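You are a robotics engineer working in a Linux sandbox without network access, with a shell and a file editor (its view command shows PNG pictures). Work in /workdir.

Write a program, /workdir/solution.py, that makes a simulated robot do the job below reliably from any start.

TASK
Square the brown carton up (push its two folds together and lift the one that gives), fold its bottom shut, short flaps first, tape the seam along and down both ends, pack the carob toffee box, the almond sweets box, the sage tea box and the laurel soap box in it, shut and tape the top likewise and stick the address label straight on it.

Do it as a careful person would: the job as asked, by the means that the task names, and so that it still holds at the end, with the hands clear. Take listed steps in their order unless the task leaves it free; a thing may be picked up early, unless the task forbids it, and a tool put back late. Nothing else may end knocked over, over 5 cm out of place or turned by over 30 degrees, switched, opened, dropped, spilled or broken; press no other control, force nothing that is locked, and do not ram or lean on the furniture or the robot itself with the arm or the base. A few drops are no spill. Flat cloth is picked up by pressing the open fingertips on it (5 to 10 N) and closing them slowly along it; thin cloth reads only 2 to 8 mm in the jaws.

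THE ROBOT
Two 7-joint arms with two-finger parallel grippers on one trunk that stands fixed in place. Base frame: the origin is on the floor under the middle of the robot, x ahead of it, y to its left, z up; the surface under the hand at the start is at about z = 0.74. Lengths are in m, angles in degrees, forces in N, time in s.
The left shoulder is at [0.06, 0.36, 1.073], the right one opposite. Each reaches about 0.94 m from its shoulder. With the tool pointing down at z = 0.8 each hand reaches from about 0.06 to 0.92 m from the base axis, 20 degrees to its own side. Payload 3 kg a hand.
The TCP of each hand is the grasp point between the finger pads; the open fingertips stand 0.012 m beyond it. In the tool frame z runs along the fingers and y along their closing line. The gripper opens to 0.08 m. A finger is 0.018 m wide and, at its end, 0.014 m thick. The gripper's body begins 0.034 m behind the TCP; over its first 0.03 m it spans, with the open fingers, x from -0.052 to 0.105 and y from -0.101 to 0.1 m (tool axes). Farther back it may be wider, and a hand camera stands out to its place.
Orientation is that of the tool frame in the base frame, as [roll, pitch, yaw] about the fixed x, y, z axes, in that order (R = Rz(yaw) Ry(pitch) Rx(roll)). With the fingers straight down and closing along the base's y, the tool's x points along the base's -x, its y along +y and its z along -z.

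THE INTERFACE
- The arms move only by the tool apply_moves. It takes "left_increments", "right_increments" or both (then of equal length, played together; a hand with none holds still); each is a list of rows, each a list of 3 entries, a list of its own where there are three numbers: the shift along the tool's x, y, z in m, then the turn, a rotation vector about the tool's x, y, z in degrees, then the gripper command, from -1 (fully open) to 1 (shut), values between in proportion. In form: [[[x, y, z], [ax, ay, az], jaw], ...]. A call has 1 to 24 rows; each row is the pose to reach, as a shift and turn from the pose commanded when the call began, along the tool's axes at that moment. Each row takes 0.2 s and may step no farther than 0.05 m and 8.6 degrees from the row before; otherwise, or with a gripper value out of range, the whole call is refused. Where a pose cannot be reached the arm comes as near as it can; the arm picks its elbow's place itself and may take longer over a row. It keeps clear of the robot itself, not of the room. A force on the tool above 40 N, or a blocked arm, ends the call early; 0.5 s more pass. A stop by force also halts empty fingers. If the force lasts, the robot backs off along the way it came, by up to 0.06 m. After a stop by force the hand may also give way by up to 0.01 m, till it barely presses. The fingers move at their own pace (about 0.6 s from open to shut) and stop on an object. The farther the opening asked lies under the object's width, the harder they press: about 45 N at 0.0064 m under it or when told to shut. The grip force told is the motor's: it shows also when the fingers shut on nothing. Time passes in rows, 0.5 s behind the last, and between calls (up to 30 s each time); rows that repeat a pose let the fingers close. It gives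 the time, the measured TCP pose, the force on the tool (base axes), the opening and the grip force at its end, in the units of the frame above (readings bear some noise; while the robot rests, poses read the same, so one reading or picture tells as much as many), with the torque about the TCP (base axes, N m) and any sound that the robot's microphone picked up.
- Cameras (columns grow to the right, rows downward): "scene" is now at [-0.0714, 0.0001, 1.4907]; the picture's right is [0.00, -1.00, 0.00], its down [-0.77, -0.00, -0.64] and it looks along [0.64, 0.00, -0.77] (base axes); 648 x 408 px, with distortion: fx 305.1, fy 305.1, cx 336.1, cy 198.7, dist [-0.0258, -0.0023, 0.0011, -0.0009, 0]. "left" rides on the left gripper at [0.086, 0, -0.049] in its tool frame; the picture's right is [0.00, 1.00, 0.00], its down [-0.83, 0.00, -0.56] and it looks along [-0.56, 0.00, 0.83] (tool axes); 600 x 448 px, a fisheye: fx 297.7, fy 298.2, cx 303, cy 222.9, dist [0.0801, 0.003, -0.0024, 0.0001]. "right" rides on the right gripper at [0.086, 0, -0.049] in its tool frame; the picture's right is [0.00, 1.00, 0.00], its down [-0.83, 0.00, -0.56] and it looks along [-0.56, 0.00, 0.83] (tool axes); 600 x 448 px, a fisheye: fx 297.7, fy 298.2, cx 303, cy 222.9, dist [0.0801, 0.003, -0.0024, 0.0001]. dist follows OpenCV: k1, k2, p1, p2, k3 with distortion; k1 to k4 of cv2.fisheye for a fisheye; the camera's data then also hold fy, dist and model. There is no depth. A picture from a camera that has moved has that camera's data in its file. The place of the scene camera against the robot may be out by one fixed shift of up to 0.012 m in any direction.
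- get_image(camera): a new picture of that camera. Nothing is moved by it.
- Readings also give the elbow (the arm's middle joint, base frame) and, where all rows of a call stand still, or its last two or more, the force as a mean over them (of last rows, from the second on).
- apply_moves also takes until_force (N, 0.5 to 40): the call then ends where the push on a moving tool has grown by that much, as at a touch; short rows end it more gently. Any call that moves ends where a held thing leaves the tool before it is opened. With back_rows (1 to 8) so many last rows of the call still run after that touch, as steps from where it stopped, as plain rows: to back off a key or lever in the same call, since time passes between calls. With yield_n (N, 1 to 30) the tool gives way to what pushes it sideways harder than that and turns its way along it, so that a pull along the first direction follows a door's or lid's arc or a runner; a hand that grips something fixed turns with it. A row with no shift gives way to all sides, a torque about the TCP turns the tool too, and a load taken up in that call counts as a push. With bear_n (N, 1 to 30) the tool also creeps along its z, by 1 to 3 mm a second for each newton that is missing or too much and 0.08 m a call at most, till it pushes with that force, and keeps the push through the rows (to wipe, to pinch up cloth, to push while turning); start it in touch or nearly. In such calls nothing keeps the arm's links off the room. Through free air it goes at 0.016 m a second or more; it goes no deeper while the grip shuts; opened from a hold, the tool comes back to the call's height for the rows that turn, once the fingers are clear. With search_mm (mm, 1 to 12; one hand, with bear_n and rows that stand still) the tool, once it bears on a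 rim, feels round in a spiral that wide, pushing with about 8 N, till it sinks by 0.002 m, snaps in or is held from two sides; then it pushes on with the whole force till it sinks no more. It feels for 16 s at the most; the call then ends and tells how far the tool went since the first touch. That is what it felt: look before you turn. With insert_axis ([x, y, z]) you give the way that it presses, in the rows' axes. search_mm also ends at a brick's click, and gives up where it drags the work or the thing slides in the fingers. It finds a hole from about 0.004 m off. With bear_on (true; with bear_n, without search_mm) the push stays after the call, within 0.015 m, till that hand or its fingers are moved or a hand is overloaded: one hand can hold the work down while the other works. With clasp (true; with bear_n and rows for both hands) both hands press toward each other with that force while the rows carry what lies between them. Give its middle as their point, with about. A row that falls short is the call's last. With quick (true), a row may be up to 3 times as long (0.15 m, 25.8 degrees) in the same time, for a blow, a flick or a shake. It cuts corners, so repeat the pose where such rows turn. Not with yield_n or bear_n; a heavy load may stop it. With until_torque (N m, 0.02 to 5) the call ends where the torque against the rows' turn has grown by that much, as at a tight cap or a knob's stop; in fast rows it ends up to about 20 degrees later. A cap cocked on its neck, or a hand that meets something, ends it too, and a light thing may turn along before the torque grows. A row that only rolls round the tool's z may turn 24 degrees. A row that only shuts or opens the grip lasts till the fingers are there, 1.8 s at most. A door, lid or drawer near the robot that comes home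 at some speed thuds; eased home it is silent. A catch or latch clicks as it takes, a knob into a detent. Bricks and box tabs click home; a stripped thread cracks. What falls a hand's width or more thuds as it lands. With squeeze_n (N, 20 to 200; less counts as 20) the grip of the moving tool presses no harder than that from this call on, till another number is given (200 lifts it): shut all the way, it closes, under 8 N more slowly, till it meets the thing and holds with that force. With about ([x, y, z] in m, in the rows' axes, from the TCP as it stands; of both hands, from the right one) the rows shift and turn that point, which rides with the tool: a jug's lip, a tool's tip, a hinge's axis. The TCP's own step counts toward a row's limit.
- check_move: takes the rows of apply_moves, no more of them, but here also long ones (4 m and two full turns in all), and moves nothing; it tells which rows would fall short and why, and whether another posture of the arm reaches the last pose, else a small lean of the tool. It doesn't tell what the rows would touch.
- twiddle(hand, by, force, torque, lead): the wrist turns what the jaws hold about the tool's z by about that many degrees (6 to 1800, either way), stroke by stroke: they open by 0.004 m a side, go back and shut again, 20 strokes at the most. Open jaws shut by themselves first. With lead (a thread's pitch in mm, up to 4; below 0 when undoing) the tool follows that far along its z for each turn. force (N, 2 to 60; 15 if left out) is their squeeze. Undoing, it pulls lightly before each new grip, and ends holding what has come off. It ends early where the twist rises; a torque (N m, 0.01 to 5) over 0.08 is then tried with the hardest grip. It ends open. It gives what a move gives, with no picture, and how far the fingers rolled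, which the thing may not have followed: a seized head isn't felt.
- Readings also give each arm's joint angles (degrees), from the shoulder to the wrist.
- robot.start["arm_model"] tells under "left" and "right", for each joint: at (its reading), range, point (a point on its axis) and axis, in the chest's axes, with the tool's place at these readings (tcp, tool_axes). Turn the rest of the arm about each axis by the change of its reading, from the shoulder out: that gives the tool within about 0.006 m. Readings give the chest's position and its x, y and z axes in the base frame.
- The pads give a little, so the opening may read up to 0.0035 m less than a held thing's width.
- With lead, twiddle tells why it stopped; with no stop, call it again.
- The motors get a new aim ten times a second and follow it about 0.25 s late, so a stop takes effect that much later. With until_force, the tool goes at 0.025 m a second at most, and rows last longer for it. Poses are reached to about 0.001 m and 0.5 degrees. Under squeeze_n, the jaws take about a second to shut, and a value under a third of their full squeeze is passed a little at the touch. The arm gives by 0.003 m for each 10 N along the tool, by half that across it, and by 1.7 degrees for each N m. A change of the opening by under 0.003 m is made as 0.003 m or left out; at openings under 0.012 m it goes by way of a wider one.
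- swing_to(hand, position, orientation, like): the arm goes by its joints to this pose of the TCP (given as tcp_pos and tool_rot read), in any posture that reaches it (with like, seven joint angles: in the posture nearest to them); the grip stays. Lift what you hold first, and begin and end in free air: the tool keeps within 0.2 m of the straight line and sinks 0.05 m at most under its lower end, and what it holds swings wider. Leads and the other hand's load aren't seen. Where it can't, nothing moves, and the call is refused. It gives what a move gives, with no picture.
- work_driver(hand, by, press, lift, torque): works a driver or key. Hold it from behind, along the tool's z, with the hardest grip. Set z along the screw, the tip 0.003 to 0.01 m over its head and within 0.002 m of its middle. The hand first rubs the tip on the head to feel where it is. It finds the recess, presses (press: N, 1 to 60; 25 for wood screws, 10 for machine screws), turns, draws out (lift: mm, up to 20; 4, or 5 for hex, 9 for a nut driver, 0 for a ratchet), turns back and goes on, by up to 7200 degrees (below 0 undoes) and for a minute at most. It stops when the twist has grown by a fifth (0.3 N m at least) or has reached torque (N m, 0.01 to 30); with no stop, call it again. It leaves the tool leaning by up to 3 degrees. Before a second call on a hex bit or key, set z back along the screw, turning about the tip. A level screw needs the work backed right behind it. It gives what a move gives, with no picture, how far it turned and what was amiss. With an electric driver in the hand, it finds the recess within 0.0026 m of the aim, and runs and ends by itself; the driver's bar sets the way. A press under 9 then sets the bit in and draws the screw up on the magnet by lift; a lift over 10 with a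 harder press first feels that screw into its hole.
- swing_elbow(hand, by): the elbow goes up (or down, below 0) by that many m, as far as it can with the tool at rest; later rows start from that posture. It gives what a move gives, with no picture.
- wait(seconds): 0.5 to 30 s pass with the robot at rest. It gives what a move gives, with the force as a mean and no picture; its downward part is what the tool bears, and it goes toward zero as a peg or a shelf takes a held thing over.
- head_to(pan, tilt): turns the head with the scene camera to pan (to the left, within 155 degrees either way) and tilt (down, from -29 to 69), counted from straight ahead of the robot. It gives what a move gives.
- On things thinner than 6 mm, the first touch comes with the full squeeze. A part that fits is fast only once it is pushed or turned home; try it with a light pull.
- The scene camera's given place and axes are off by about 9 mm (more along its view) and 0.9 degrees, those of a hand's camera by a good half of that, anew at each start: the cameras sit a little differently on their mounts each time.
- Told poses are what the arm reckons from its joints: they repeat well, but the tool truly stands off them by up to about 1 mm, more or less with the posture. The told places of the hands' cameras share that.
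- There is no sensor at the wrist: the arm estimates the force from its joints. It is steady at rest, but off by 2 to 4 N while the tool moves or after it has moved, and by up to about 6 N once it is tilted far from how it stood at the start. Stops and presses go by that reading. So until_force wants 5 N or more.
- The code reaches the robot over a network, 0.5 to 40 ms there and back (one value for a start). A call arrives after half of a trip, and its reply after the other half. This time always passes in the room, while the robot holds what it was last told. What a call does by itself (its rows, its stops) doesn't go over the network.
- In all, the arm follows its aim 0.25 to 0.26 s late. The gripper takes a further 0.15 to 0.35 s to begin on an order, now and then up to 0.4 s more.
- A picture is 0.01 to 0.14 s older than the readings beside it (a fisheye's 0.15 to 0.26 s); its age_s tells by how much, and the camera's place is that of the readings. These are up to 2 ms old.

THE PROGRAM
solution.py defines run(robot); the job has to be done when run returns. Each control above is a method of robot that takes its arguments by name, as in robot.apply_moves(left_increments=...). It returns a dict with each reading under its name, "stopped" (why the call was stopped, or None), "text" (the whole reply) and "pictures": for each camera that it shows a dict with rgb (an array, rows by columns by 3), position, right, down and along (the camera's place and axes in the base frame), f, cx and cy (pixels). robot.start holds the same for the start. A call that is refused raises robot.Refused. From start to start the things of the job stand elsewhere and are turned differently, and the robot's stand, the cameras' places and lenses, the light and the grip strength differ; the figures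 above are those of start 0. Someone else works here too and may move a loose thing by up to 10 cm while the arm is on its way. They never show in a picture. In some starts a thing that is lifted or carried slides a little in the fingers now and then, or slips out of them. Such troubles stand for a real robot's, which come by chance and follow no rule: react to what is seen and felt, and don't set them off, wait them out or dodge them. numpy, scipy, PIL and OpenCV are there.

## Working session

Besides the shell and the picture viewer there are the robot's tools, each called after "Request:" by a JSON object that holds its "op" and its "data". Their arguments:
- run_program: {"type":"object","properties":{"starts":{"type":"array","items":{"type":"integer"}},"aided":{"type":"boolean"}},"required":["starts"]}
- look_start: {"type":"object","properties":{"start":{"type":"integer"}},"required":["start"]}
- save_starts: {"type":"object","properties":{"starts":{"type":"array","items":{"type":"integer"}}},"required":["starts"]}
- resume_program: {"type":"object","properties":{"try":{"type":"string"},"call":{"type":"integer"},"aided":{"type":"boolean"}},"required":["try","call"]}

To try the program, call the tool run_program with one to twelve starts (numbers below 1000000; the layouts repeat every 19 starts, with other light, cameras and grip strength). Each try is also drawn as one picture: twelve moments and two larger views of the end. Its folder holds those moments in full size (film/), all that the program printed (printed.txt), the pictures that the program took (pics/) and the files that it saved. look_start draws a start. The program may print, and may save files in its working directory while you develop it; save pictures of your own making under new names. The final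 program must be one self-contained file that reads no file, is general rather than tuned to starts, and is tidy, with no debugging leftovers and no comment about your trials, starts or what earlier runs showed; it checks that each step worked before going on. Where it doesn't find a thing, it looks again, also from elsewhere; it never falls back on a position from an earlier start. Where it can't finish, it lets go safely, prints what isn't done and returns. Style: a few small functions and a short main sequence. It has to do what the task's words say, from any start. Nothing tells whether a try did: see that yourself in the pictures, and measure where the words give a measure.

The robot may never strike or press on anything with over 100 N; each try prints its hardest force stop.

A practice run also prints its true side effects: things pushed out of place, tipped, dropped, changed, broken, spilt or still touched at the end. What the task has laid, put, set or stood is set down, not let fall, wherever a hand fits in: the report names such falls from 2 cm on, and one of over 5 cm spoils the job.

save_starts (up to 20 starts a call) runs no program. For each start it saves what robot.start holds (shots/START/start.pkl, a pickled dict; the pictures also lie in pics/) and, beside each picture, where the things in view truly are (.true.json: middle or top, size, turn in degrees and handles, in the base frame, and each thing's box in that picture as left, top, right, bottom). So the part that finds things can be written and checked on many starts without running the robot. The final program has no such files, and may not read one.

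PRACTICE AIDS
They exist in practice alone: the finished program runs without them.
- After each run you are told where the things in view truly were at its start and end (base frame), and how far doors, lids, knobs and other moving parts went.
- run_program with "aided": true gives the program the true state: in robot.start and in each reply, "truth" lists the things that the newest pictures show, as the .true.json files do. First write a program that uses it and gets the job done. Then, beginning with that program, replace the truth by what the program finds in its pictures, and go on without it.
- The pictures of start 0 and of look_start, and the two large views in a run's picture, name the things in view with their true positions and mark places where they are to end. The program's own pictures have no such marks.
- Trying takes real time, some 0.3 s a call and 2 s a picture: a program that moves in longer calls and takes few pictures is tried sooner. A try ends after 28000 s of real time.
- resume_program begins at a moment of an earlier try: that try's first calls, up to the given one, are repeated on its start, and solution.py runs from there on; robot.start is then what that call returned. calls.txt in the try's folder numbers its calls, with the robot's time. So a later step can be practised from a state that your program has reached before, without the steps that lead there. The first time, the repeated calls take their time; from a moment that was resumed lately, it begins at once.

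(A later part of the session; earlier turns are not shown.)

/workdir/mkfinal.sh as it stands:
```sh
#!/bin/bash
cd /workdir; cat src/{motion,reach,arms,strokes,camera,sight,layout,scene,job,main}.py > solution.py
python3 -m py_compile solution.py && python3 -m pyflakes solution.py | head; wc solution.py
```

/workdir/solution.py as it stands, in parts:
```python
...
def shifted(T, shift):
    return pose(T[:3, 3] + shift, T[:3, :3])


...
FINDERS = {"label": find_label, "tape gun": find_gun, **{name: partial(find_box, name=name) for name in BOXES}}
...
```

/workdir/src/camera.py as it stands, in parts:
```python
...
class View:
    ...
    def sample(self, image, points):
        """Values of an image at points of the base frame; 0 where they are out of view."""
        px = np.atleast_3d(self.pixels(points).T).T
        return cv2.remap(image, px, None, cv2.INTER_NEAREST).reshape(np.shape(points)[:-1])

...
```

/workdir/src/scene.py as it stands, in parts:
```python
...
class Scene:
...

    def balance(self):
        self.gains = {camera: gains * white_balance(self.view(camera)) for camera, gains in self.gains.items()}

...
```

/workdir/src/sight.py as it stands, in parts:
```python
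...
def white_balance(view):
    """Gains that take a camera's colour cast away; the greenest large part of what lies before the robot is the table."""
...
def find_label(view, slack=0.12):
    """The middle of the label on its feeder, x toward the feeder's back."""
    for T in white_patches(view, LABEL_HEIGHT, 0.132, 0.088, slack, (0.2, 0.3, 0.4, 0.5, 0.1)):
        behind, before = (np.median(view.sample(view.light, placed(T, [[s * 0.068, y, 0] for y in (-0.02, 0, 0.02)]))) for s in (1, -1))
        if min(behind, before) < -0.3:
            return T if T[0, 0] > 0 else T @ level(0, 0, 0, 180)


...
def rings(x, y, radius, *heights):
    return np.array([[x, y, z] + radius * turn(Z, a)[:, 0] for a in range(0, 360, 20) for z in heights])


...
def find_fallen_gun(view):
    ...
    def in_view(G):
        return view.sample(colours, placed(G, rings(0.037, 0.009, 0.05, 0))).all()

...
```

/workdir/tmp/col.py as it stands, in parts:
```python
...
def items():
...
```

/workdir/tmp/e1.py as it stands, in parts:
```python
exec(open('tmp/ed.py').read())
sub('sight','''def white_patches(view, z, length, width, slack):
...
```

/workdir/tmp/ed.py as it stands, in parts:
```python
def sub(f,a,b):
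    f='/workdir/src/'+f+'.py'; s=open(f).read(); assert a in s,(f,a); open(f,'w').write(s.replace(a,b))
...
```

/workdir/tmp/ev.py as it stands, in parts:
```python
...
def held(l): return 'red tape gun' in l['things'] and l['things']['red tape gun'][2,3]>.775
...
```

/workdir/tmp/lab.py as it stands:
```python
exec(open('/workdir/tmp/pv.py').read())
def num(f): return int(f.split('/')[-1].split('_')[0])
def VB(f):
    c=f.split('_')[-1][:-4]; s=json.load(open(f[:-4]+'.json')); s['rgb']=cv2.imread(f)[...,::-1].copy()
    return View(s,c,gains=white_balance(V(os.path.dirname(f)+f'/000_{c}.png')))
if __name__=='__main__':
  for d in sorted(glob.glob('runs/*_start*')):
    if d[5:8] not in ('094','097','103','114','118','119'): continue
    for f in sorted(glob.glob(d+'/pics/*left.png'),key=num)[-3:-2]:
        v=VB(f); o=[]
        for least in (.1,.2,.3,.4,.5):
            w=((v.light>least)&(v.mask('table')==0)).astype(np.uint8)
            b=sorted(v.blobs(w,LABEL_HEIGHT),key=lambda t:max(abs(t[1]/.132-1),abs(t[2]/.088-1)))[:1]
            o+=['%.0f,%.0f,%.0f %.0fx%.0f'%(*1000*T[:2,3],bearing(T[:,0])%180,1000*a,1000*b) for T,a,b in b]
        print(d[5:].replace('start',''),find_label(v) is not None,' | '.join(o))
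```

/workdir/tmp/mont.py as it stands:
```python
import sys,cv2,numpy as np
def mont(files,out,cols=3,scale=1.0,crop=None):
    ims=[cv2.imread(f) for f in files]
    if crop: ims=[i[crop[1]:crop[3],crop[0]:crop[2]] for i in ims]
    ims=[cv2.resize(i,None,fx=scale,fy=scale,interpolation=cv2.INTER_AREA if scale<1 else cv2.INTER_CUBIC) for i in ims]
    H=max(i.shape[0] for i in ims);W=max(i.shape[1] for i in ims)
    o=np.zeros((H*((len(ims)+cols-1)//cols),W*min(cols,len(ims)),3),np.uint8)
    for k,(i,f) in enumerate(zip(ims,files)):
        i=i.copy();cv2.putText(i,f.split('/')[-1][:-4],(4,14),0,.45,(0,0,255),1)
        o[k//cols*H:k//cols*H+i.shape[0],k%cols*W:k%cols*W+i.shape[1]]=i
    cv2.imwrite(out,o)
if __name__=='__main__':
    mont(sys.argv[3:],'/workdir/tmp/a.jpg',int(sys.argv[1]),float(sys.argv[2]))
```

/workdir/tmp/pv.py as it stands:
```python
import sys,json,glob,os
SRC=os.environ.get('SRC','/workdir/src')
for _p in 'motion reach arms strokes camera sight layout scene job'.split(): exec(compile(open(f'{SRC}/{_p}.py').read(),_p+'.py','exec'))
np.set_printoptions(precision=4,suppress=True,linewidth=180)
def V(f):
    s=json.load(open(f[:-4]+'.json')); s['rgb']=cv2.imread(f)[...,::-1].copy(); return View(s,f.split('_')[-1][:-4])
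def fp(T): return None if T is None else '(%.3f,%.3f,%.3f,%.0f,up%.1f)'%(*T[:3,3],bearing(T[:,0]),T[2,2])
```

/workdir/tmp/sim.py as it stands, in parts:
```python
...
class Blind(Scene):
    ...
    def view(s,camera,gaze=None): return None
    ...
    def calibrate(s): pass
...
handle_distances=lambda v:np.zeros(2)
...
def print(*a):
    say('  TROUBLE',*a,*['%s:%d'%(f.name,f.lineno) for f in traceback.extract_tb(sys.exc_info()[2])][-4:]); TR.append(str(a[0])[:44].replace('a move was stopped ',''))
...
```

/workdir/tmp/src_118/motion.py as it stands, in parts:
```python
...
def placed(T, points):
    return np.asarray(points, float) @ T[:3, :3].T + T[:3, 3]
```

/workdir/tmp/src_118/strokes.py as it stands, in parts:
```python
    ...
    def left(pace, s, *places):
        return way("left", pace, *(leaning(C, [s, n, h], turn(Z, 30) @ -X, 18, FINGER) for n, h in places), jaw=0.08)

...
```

View /workdir/tmp/a.jpg

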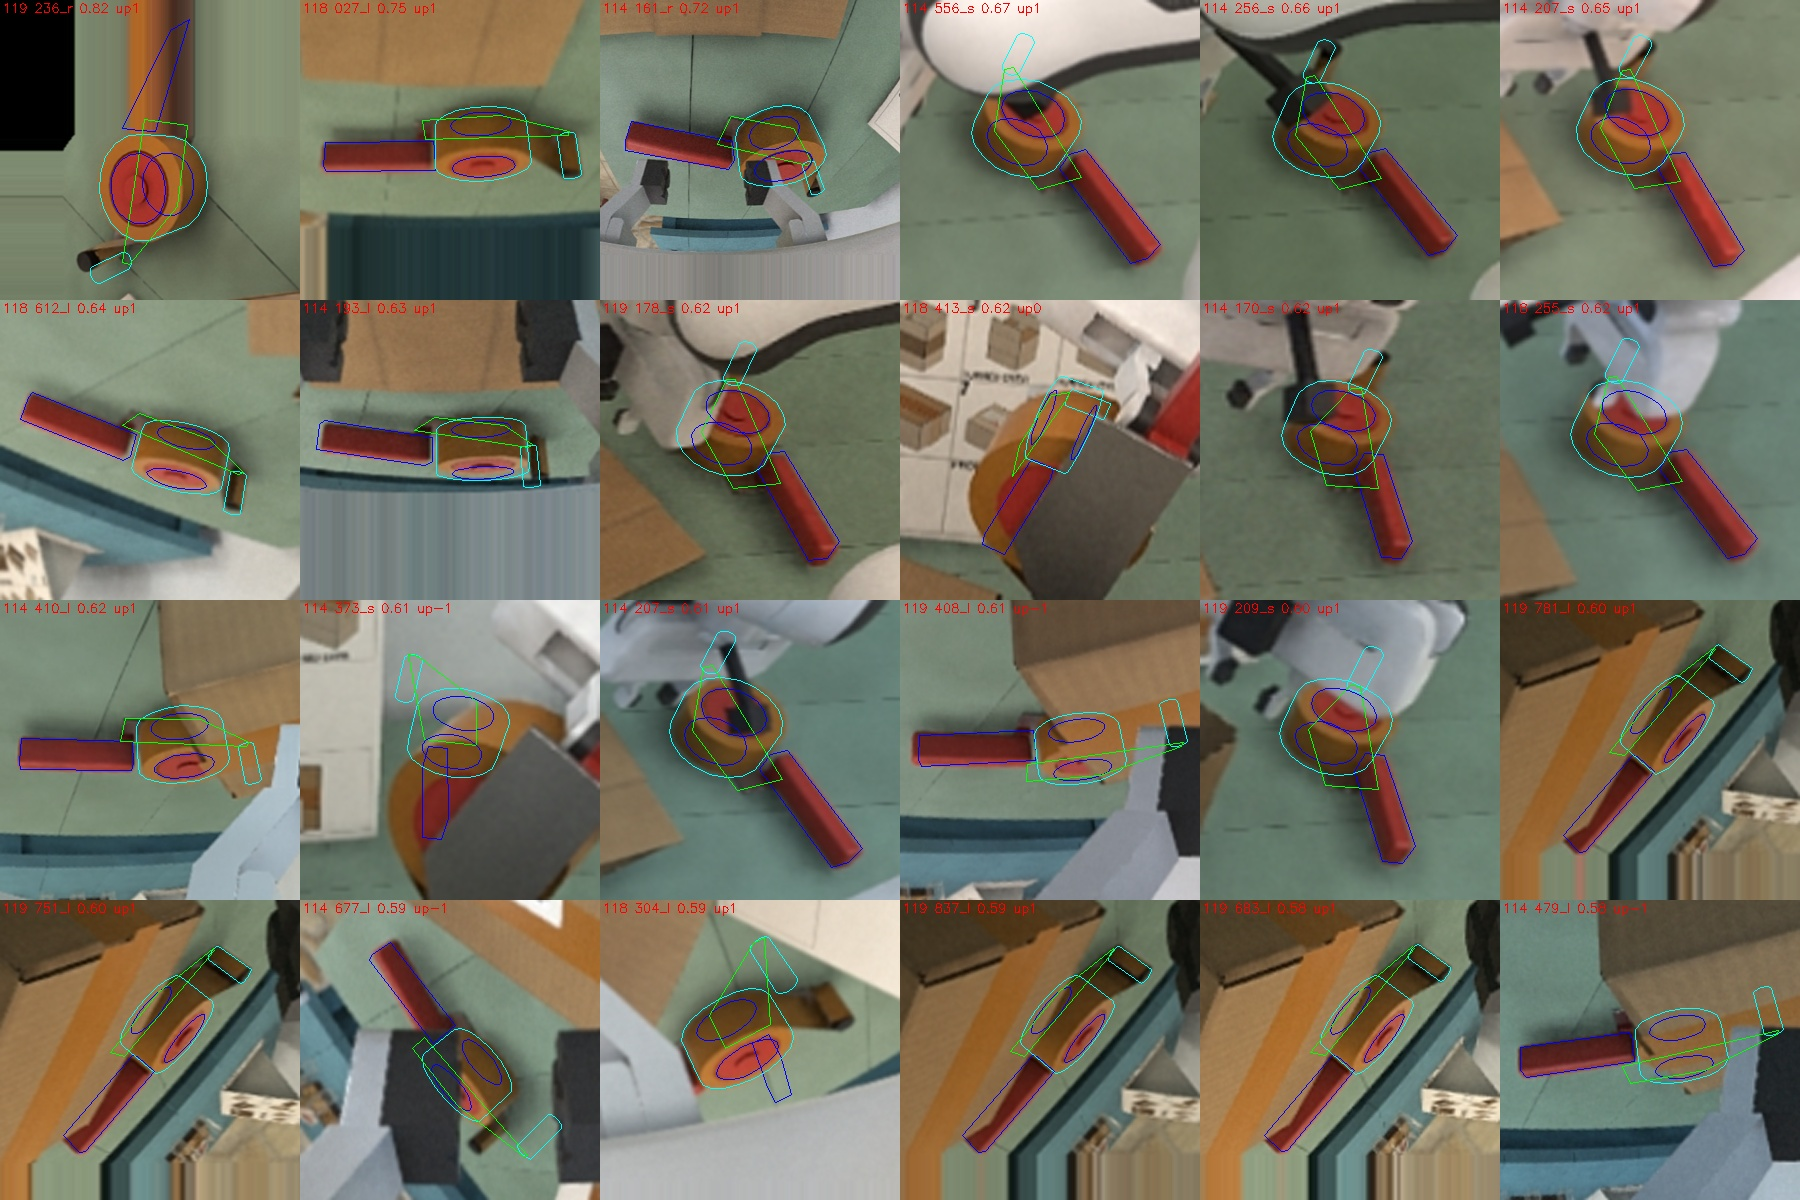

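```bash
cd /workdir; export OMP_NUM_THREADS=1; cat > tmp/e2.py <<'EOF'
exec(open('tmp/ed.py').read())
sub('sight','return view.sample(colours, placed(G, rings(0.037, 0.009, 0.05, 0))).all()','return view.sample(colours, placed(G, np.vstack([rings(0.037, 0.009, 0.05, 0), [-0.08, -0.017, 0]]))).all()')
EOF
python3 tmp/e2.py; grep -n "^def aim" -A6 src/motion.py; sed -n '/^class Blind/,$p' tmp/sim.py | cut -c1-260
(timeout 100 python3 tmp/go.py > tmp/go.out 2>&1 &) 
cat > tmp/hd.py <<'EOF'
exec(open('/workdir/tmp/lab.py').read().split("if __name__")[0])
import pickle
def hd(view,k):
    r, g, b = view.rgb.transpose(2, 0, 1)
    parts = cv2.connectedComponents(((r > 1.45 * np.maximum(g, b)) & (g < k * b + 4)).astype(np.uint8))[1]
    widths = np.sum(parts[40:280] == max(1, parts[200, 303]), axis=1).reshape(3, -1)
    return 0.022 * view.lens[0, 0] / (1 + np.median(widths, 1))
for n in (326,329,336):
    f=f'runs/119_start125/pics/{n}_right.png'
    print(n,handle_distances(V(f)),handle_distances(VB(f)),hd(VB(f),1.45))
H=pickle.load(open('tmp/held.pkl','rb')); print(type(H),len(H)); print(H[:3] if isinstance(H,list) else list(H.items())[:3])
EOF
python3 tmp/hd.py; sleep 20; cat tmp/go.out
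```

```text
59:def aim(fingers, camera):
60-    """Tool rotation with the fingers along one direction and the camera toward another."""
61-    z = unit(fingers)
62-    x = unit(np.asarray(camera, float) - z * np.dot(camera, z))
63-    return np.column_stack([x, np.cross(z, x), z])
64-
65-
class Blind(Scene):
    step=''; busy=False
    def view(s,camera,gaze=None): return None
    def seek(s,name,finder,*v): return s.carton
    def find(s,name,*views):
        R=s.arms.robot
        if views and name in BOXES and R.moves and name not in R.packed and R.rng.random()<.4: R.moves-=1; R.meddle(name)
        s.note(name,shifted(R.W['places'][name],np.r_[R.rng.normal(0,.001,2),0]))
    def survey(s):
        W=s.arms.robot.W; s.arms.ready(HOME); s.table=W['table']
        for n in W['places']: s.find(n)
        s.expect(W['carton'],(lying,[2]))
    def calibrate(s): pass
    def look(s):
        R=s.arms.robot
        if NOISE and traceback.extract_stack()[-2].name=='work' and s.step in ('fold_short_flaps','fold_long_flaps','turn_over','square_up'): s.carton=shifted(s.carton,np.r_[R.rng.normal(0,.004*NOISE,2),0])@level(0,0,0,R.rng.normal(0,1.5*NOISE))
        s.expect(s.carton,s.states[0]); R.W['carton']=s.carton
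        for n in set(BOXES)&set(s.arms.blocks):
            if not close(R.W['places'][n],s.places[n],.025,360): s.note(n,R.W['places'][n])
    def look_at_grip(s): pass
handle_distances=lambda v:np.zeros(2)
def _lay(s): s.play(*taping(s.C,s.lean,s.grip))
Strip.lay=_lay
def _wrap(name,show):
    old=globals()[name]
    def new(*a,**k):
        sc=a[0]; was=getattr(sc,'busy',None)
        if isinstance(sc,Scene): sc.busy=True; say('  >',name,*show(*a)); COUNT[name]=COUNT.get(name,0)+1
        try: return old(*a,**k)
        finally:
            if isinstance(sc,Scene): sc.busy=was
    globals()[name]=new
COUNT={}
for _n in ('nudge_box','take_box'): _wrap(_n,lambda sc,name,*a:(name,fp(sc.places[name]),*[x if isinstance(x,tuple) else fp(x) for x in a[:1]]))
_wrap('shove',lambda sc,goal:(fp(sc.carton),fp(goal)))
def print(*a):
    say('  TROUBLE',*a,*['%s:%d'%(f.name,f.lineno) for f in traceback.extract_tb(sys.exc_info()[2])][-4:]); TR.append(str(a[0])[:44].replace('a move was stopped ',''))
if os.environ.get('DEEP'):
    _p,_w,_e=Arms.plan,Arms.withdraw,Arms.enter
    def plan(s,steps,*a,**k):
        o=_p(s,steps,*a,**k); say('      plan %.2f'%o[0],''.join(h[0]+str(min(int(kind),2)) for h,kind,q in o[1]),{h[0]:fp(T) for h,T in starts(steps).items()},len(steps),traceback.extract_stack()[-2].name); return o
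    def wd(s,*a): _w(s,*a); say('      withdraw',*[fp(s.aimed[h])+str(s.joints(h).round().astype(int)) for h in HANDS])
    def en(s,h,T,kind,q):
        o=_e(s,h,T,kind,q); say('      enter',h,kind,o,q.round().astype(int),s.joints(h).round().astype(int)); return o
    Arms.plan,Arms.withdraw,Arms.enter=plan,wd,en
def jump(scene):
    scene.arms.withdraw(); scene.expect(scene.bench,(TOP_UP,SPLAYED)); scene.arms.robot.W['carton']=scene.carton
def trial(seed,mode):
    global TR,LAST_SCENE
    TR=[]; COUNT.clear(); W,rng=make(seed); R=Fake(W,rng,0 if seed<19 else rng.choice([0,.2,.4]),0 if seed<19 else rng.choice([0,1,2])); R.scene=type('S',(),dict(step='',shape=lying,busy=False))
    arms=Arms(R); arms.keep_in_touch=lambda:None; LAST_SCENE=scene=R.scene=Blind(arms); t0=time.process_time(); res='ok'
    steps=[look_around,choose_places,lay_out,ready_boxes]+([jump,pack,recentre] if mode=='b' else [square_up,splay,fold_short_flaps,fold_long_flaps,tape,return_gun,turn_over,splay,pack,recentre,fold_short_flaps,fold_long_flaps,tape,stow_gun,stick_label])
    say({k:fp(v) for k,v in W['places'].items()},fp(W['carton']),corner(W['table']))
    try:
        for st in steps:
            scene.step=st.__name__; say('STEP',scene.step,'' if scene.bench is None else fp(scene.bench)); insist(st,scene)
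        if len(R.packed)<4: res='NOT PACKED'
    except (GivenUp,SystemError) as e: res='FAIL '+scene.step
    except Exception as e: res='CRASH '+traceback.format_exc()[-400:]
    tr={x:TR.count(x) for x in TR}
    builtins.print(seed,res,'t%.0f cpu%.0f'%(R.t,time.process_time()-t0),'n%d'%COUNT.get('nudge_box',0),'k%d'%COUNT.get('take_box',0),'s%d'%COUNT.get('shove',0),tr or '',R.notes or '',flush=True)
if __name__=='__main__':
    for seed in (range(int(sys.argv[2]),int(sys.argv[3])+1) if ',' not in sys.argv[2] else [int(x) for x in sys.argv[2].split(',') if x]): trial(seed,sys.argv[1])
326 [6.5494 6.5494 6.5494] [0.025  0.0285 0.0346] [0.025  0.0285 0.0346]
329 [6.5494 6.5494 6.5494] [0.0245 0.0279 0.0343] [0.0245 0.0279 0.0343]
336 [0.0286 0.0298 0.0334] [0.0245 0.0282 0.0341] [0.0245 0.0282 0.0341]
<class 'dict'> 76
[('runs/097_start74', ['runs/097_start74/pics/330_right.png', 'runs/097_start74/pics/333_right.png', 'runs/097_start74/pics/340_right.png', 'runs/097_start74/pics/603_right.png', 'runs/097_start74/pics/606_right.png', 'runs/097_start74/pics/611_right.png']), ('runs/097_start75', ['runs/097_start75/pics/353_right.png', 'runs/097_start75/pics/356_right.png', 'runs/097_start75/pics/363_right.png', 'runs/097_start75/pics/609_right.png', 'runs/097_start75/pics/612_right.png', 'runs/097_start75/pics/617_right.png']), ('runs/097_start76', ['runs/097_start76/pics/295_right.png', 'runs/097_start76/pics/299_right.png', 'runs/097_start76/pics/305_right.png', 'runs/097_start76/pics/553_right.png', 'runs/097_start76/pics/556_right.png', 'runs/097_start76/pics/562_right.png'])]
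119_start121/584_right.png None (0.611,-0.507,0.769,-146,up1.0) 0.75 0.6s
119_start121/666_scene.png (0.457,-0.691,0.769,108,up-1.0) (0.474,-0.696,0.769,102,up-1.0) 0.65 0.8s
119_start121/672_right.png (0.485,-0.682,0.769,103,up-1.0) (0.487,-0.687,0.769,103,up-1.0) 0.69 0.6s
119_start121/677_right.png (0.475,-0.674,0.769,103,up-1.0) (0.474,-0.675,0.769,104,up-1.0) 0.65 0.6s
119_start121/690_scene.png None (0.420,-0.719,0.785,-3,up0.0) 0.73 0.9s
119_start121/694_scene.png None (0.420,-0.719,0.785,-3,up0.0) 0.77 0.9s
119_start121/700_scene.png None (0.408,-0.712,0.785,-4,up0.0) 0.74 0.8s
119_start121/703_scene.png (0.559,-0.768,0.784,-35,up0.0) (0.422,-0.717,0.785,-4,up0.0) 0.71 0.9s
runs/119_start121/pics/778_right.png None
119_start121/781_scene.png None (0.420,-0.719,0.785,-3,up0.0) 0.61 0.9s
119_start121/733_right.png None (0.439,-0.695,0.785,-2,up0.0) 0.74 0.6s
runs/119_start121/pics/797_right.png None
097_start84/380_right.png (0.600,-0.647,0.769,31,up-1.0) (0.599,-0.653,0.769,31,up-1.0) 0.72 0.6s
097_start84/414_right.png (0.590,-0.639,0.769,30,up-1.0) (0.591,-0.645,0.769,29,up-1.0) 0.72 0.6s
097_start84/447_right.png (0.581,-0.632,0.769,28,up-1.0) (0.580,-0.638,0.769,27,up-1.0) 0.73 0.6s
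097_start84/480_right.png (0.572,-0.623,0.769,27,up-1.0) (0.570,-0.628,0.769,26,up-1.0) 0.68 0.6s
097_start84/513_right.png (0.564,-0.615,0.769,25,up-1.0) (0.564,-0.619,0.769,26,up-1.0) 0.67 0.6s
097_start84/521_scene.png (0.542,-0.596,0.769,21,up-1.0) (0.541,-0.598,0.769,22,up-1.0) 0.64 0.8s
097_start84/546_right.png (0.556,-0.607,0.769,24,up-1.0) (0.555,-0.612,0.769,23,up-1.0) 0.70 0.6s
099_start84/384_right.png (0.607,-0.657,0.769,32,up-1.0) (0.606,-0.657,0.769,32,up-1.0) 0.67 0.6s
103_start90/361_scene.png (0.475,-0.841,0.769,125,up-1.0) (0.482,-0.852,0.769,124,up-1.0) 0.69 0.8s
103_start90/365_scene.png (0.475,-0.842,0.769,125,up-1.0) (0.483,-0.853,0.769,124,up-1.0) 0.70 0.8s
103_start90/371_scene.png (0.485,-0.858,0.769,124,up-1.0) (0.489,-0.868,0.769,125,up-1.0) 0.68 0.7s
103_start90/374_scene.png (0.467,-0.840,0.769,125,up-1.0) (0.476,-0.853,0.769,124,up-1.0) 0.70 0.7s
```

```bash
cd /workdir; export OMP_NUM_THREADS=1; python3 - <<'EOF'
s=open('tmp/sim.py').read()
if 'def balance' not in s:
    s=s.replace("    def calibrate(s): pass\n","    def calibrate(s): pass\n    def balance(s):\n        R=s.arms.robot\n        for n in list(FINDERS): FINDERS[n]=lambda v,n=n: shifted(R.W['places'][n],np.r_[R.rng.normal(0,.001,2),0])\n")
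    open('tmp/sim.py','w').write(s)
EOF
(NOISE=1 timeout 100 python3 tmp/sim.py f 3 3 > tmp/sim.out 2>&1 &)
cat > tmp/hd2.py <<'EOF'
exec(open('/workdir/tmp/lab.py').read().split("if __name__")[0])
import pickle,time
class L: pass
def lite(f,g):
    s=json.load(open(f[:-4]+'.json')); v=L(); v.lens=np.array([[s['f']]]); v.rgb=cv2.GaussianBlur(cv2.imread(f)[...,::-1].astype(np.float32)*np.float32(g),(0,0),.6); return v
H=pickle.load(open('tmp/held.pkl','rb')); n=0; allv=[]
for d,fs in H.items():
    if not fs: continue
    g=white_balance(V(d+'/pics/000_right.png'))
    o=[handle_distances(lite(f,1)) for f in fs]; w=[handle_distances(lite(f,g)) for f in fs]; allv+=w
    for k in range(1,len(fs)):
        if num(fs[k])-num(fs[k-1])<20:
            n+=1; a,b=(np.allclose(x[k],x[k-1],.05,.0045) for x in (o,w))
            if a!=b or not b: print(d[5:],num(fs[k]),a,b,o[k-1],o[k],w[k-1],w[k])
print(n,np.percentile(allv,[0,2,50,98,100],axis=0))
EOF
python3 tmp/hd2.py; ./mkfinal.sh 2>&1 | tail -1
python3 - <<'EOF'
import ast,builtins,re
src=open('/workdir/solution.py').read(); t=ast.parse(src)
defs={n.name for n in ast.walk(t) if isinstance(n,(ast.FunctionDef,ast.ClassDef))}
stores={n.id for n in ast.walk(t) if isinstance(n,ast.Name) and isinstance(n.ctx,ast.Store)}|{a.arg for n in ast.walk(t) if isinstance(n,ast.arguments) for a in n.args+n.kwonlyargs+[x for x in (n.vararg,n.kwarg) if x]}|{(a.asname or a.name) for n in ast.walk(t) if isinstance(n,(ast.Import,ast.ImportFrom)) for a in n.names}|{n.name for n in ast.walk(t) if isinstance(n,ast.ExceptHandler)}
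loads={n.id for n in ast.walk(t) if isinstance(n,ast.Name) and isinstance(n.ctx,ast.Load)}; attrs={n.attr for n in ast.walk(t) if isinstance(n,ast.Attribute)}
print('undefined',loads-defs-stores-set(dir(builtins))); print('unused',(defs|stores)-loads-attrs); print('comments',[l for l in src.splitlines() if '#' in l])
top=[n.name for n in t.body if isinstance(n,(ast.FunctionDef,ast.ClassDef))]+[x.id for n in t.body if isinstance(n,ast.Assign) for tg in n.targets for x in ast.walk(tg) if isinstance(x,ast.Name)]
print('dups',{x for x in top if top.count(x)>1})
import solution
EOF
sleep 25; cat tmp/sim.out
```

```text
  2135  13951 108296 solution.py
undefined set()
unused {None, 'value', '_', '__init__', 'run'}
comments []
dups set()
Traceback (most recent call last):
  File "/workdir/tmp/hd2.py", line 9, in <module>
    g=white_balance(V(d+'/pics/000_right.png'))
                    ~^^^^^^^^^^^^^^^^^^^^^^^^^
  File "<string>", line 6, in V
FileNotFoundError: [Errno 2] No such file or directory: 'runs/099_start84/pics/000_right.json'
```

```bash
cd /workdir; export OMP_NUM_THREADS=1; sed -i "s/if not fs: continue/if not fs or not os.path.exists(d+'\/pics\/000_right.json'): continue/" tmp/hd2.py; python3 tmp/hd2.py; sleep 10; cat tmp/sim.out
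cat > tmp/l2.py <<'EOF'
exec(open('/workdir/tmp/lab.py').read().split("if __name__")[0])
fs=sorted(glob.glob('runs/119_start131/pics/*left.png'),key=num)[-6:]
for f in fs: print(f[-14:],fp(find_label(VB(f))))
EOF
python3 tmp/l2.py
```

```text
119_start125 336 False True [6.5494 6.5494 6.5494] [0.0286 0.0298 0.0334] [0.0245 0.0279 0.0343] [0.0245 0.0282 0.0341]
119_start125 375 False True [6.5494 6.5494 6.5494] [0.0275 0.0298 0.033 ] [0.0241 0.0272 0.0334] [0.0243 0.0278 0.0337]
119_start125 413 False True [6.5494 6.5494 6.5494] [0.0307 0.0309 0.0338] [0.0253 0.0284 0.0348] [0.025  0.0287 0.0345]
119_start125 451 False True [6.5494 6.5494 6.5494] [0.0248 0.0286 0.0324] [0.0235 0.0267 0.0328] [0.0238 0.0273 0.0332]
119_start125 489 False True [6.5494 6.5494 6.5494] [0.0296 0.0303 0.0338] [0.025  0.0282 0.0347] [0.025  0.0286 0.0346]
119_start125 526 False True [6.5494 6.5494 6.5494] [0.0289 0.03   0.0336] [0.0247 0.028  0.0345] [0.0247 0.0284 0.0343]
119_start125 564 False True [6.5494 6.5494 6.5494] [0.0279 0.0303 0.033 ] [0.0242 0.0275 0.0337] [0.0243 0.0279 0.0338]
267 [[0.0215 0.0246 0.0301]
 [0.0229 0.0263 0.0321]
 [0.0305 0.035  0.0429]
 [0.0427 0.0492 0.0608]
 [6.5494 6.5494 6.5494]]
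3 ok t840 cpu49 n1 k7 s0  
s/898_left.png (0.562,-0.037,0.815,-14,up1.0)
s/910_left.png (0.562,-0.038,0.815,-13,up1.0)
s/923_left.png (0.560,-0.039,0.815,-12,up1.0)
s/931_left.png (0.561,-0.040,0.815,-10,up1.0)
s/941_left.png (0.561,-0.040,0.815,-11,up1.0)
s/953_left.png (0.561,-0.039,0.815,-11,up1.0)
```

```bash
cd /workdir; export OMP_NUM_THREADS=1; sed -i 's/allv+=w$/allv+=w; [print("NONE",f,a) for f,a,b in zip(fs,o,w) if b.max()>.1]/' tmp/hd2.py; python3 tmp/hd2.py | grep NONE
```

```text
NONE runs/119_start125/pics/277_right.png [6.5494 6.5494 6.5494]
```

```bash
cd /workdir; export OMP_NUM_THREADS=1; python3 tmp/mont.py 3 0.7 runs/119_start125/pics/277_right.png runs/119_start125/pics/326_right.png runs/119_start125/pics/336_right.png; grep -n "^ *27[4-9]" runs/119_start125/calls.txt | cut -c1-200; cp solution.py tmp/final_120.py; rm -rf tmp/src_120; cp -r src tmp/src_120
```

```text
274:274 431.8 s get_image
275:275 433.0 s apply_moves
276:276 433.7 s apply_moves
277:277 439.1 s apply_moves
278:278 444.0 s apply_moves
279:279 449.3 s apply_moves
```

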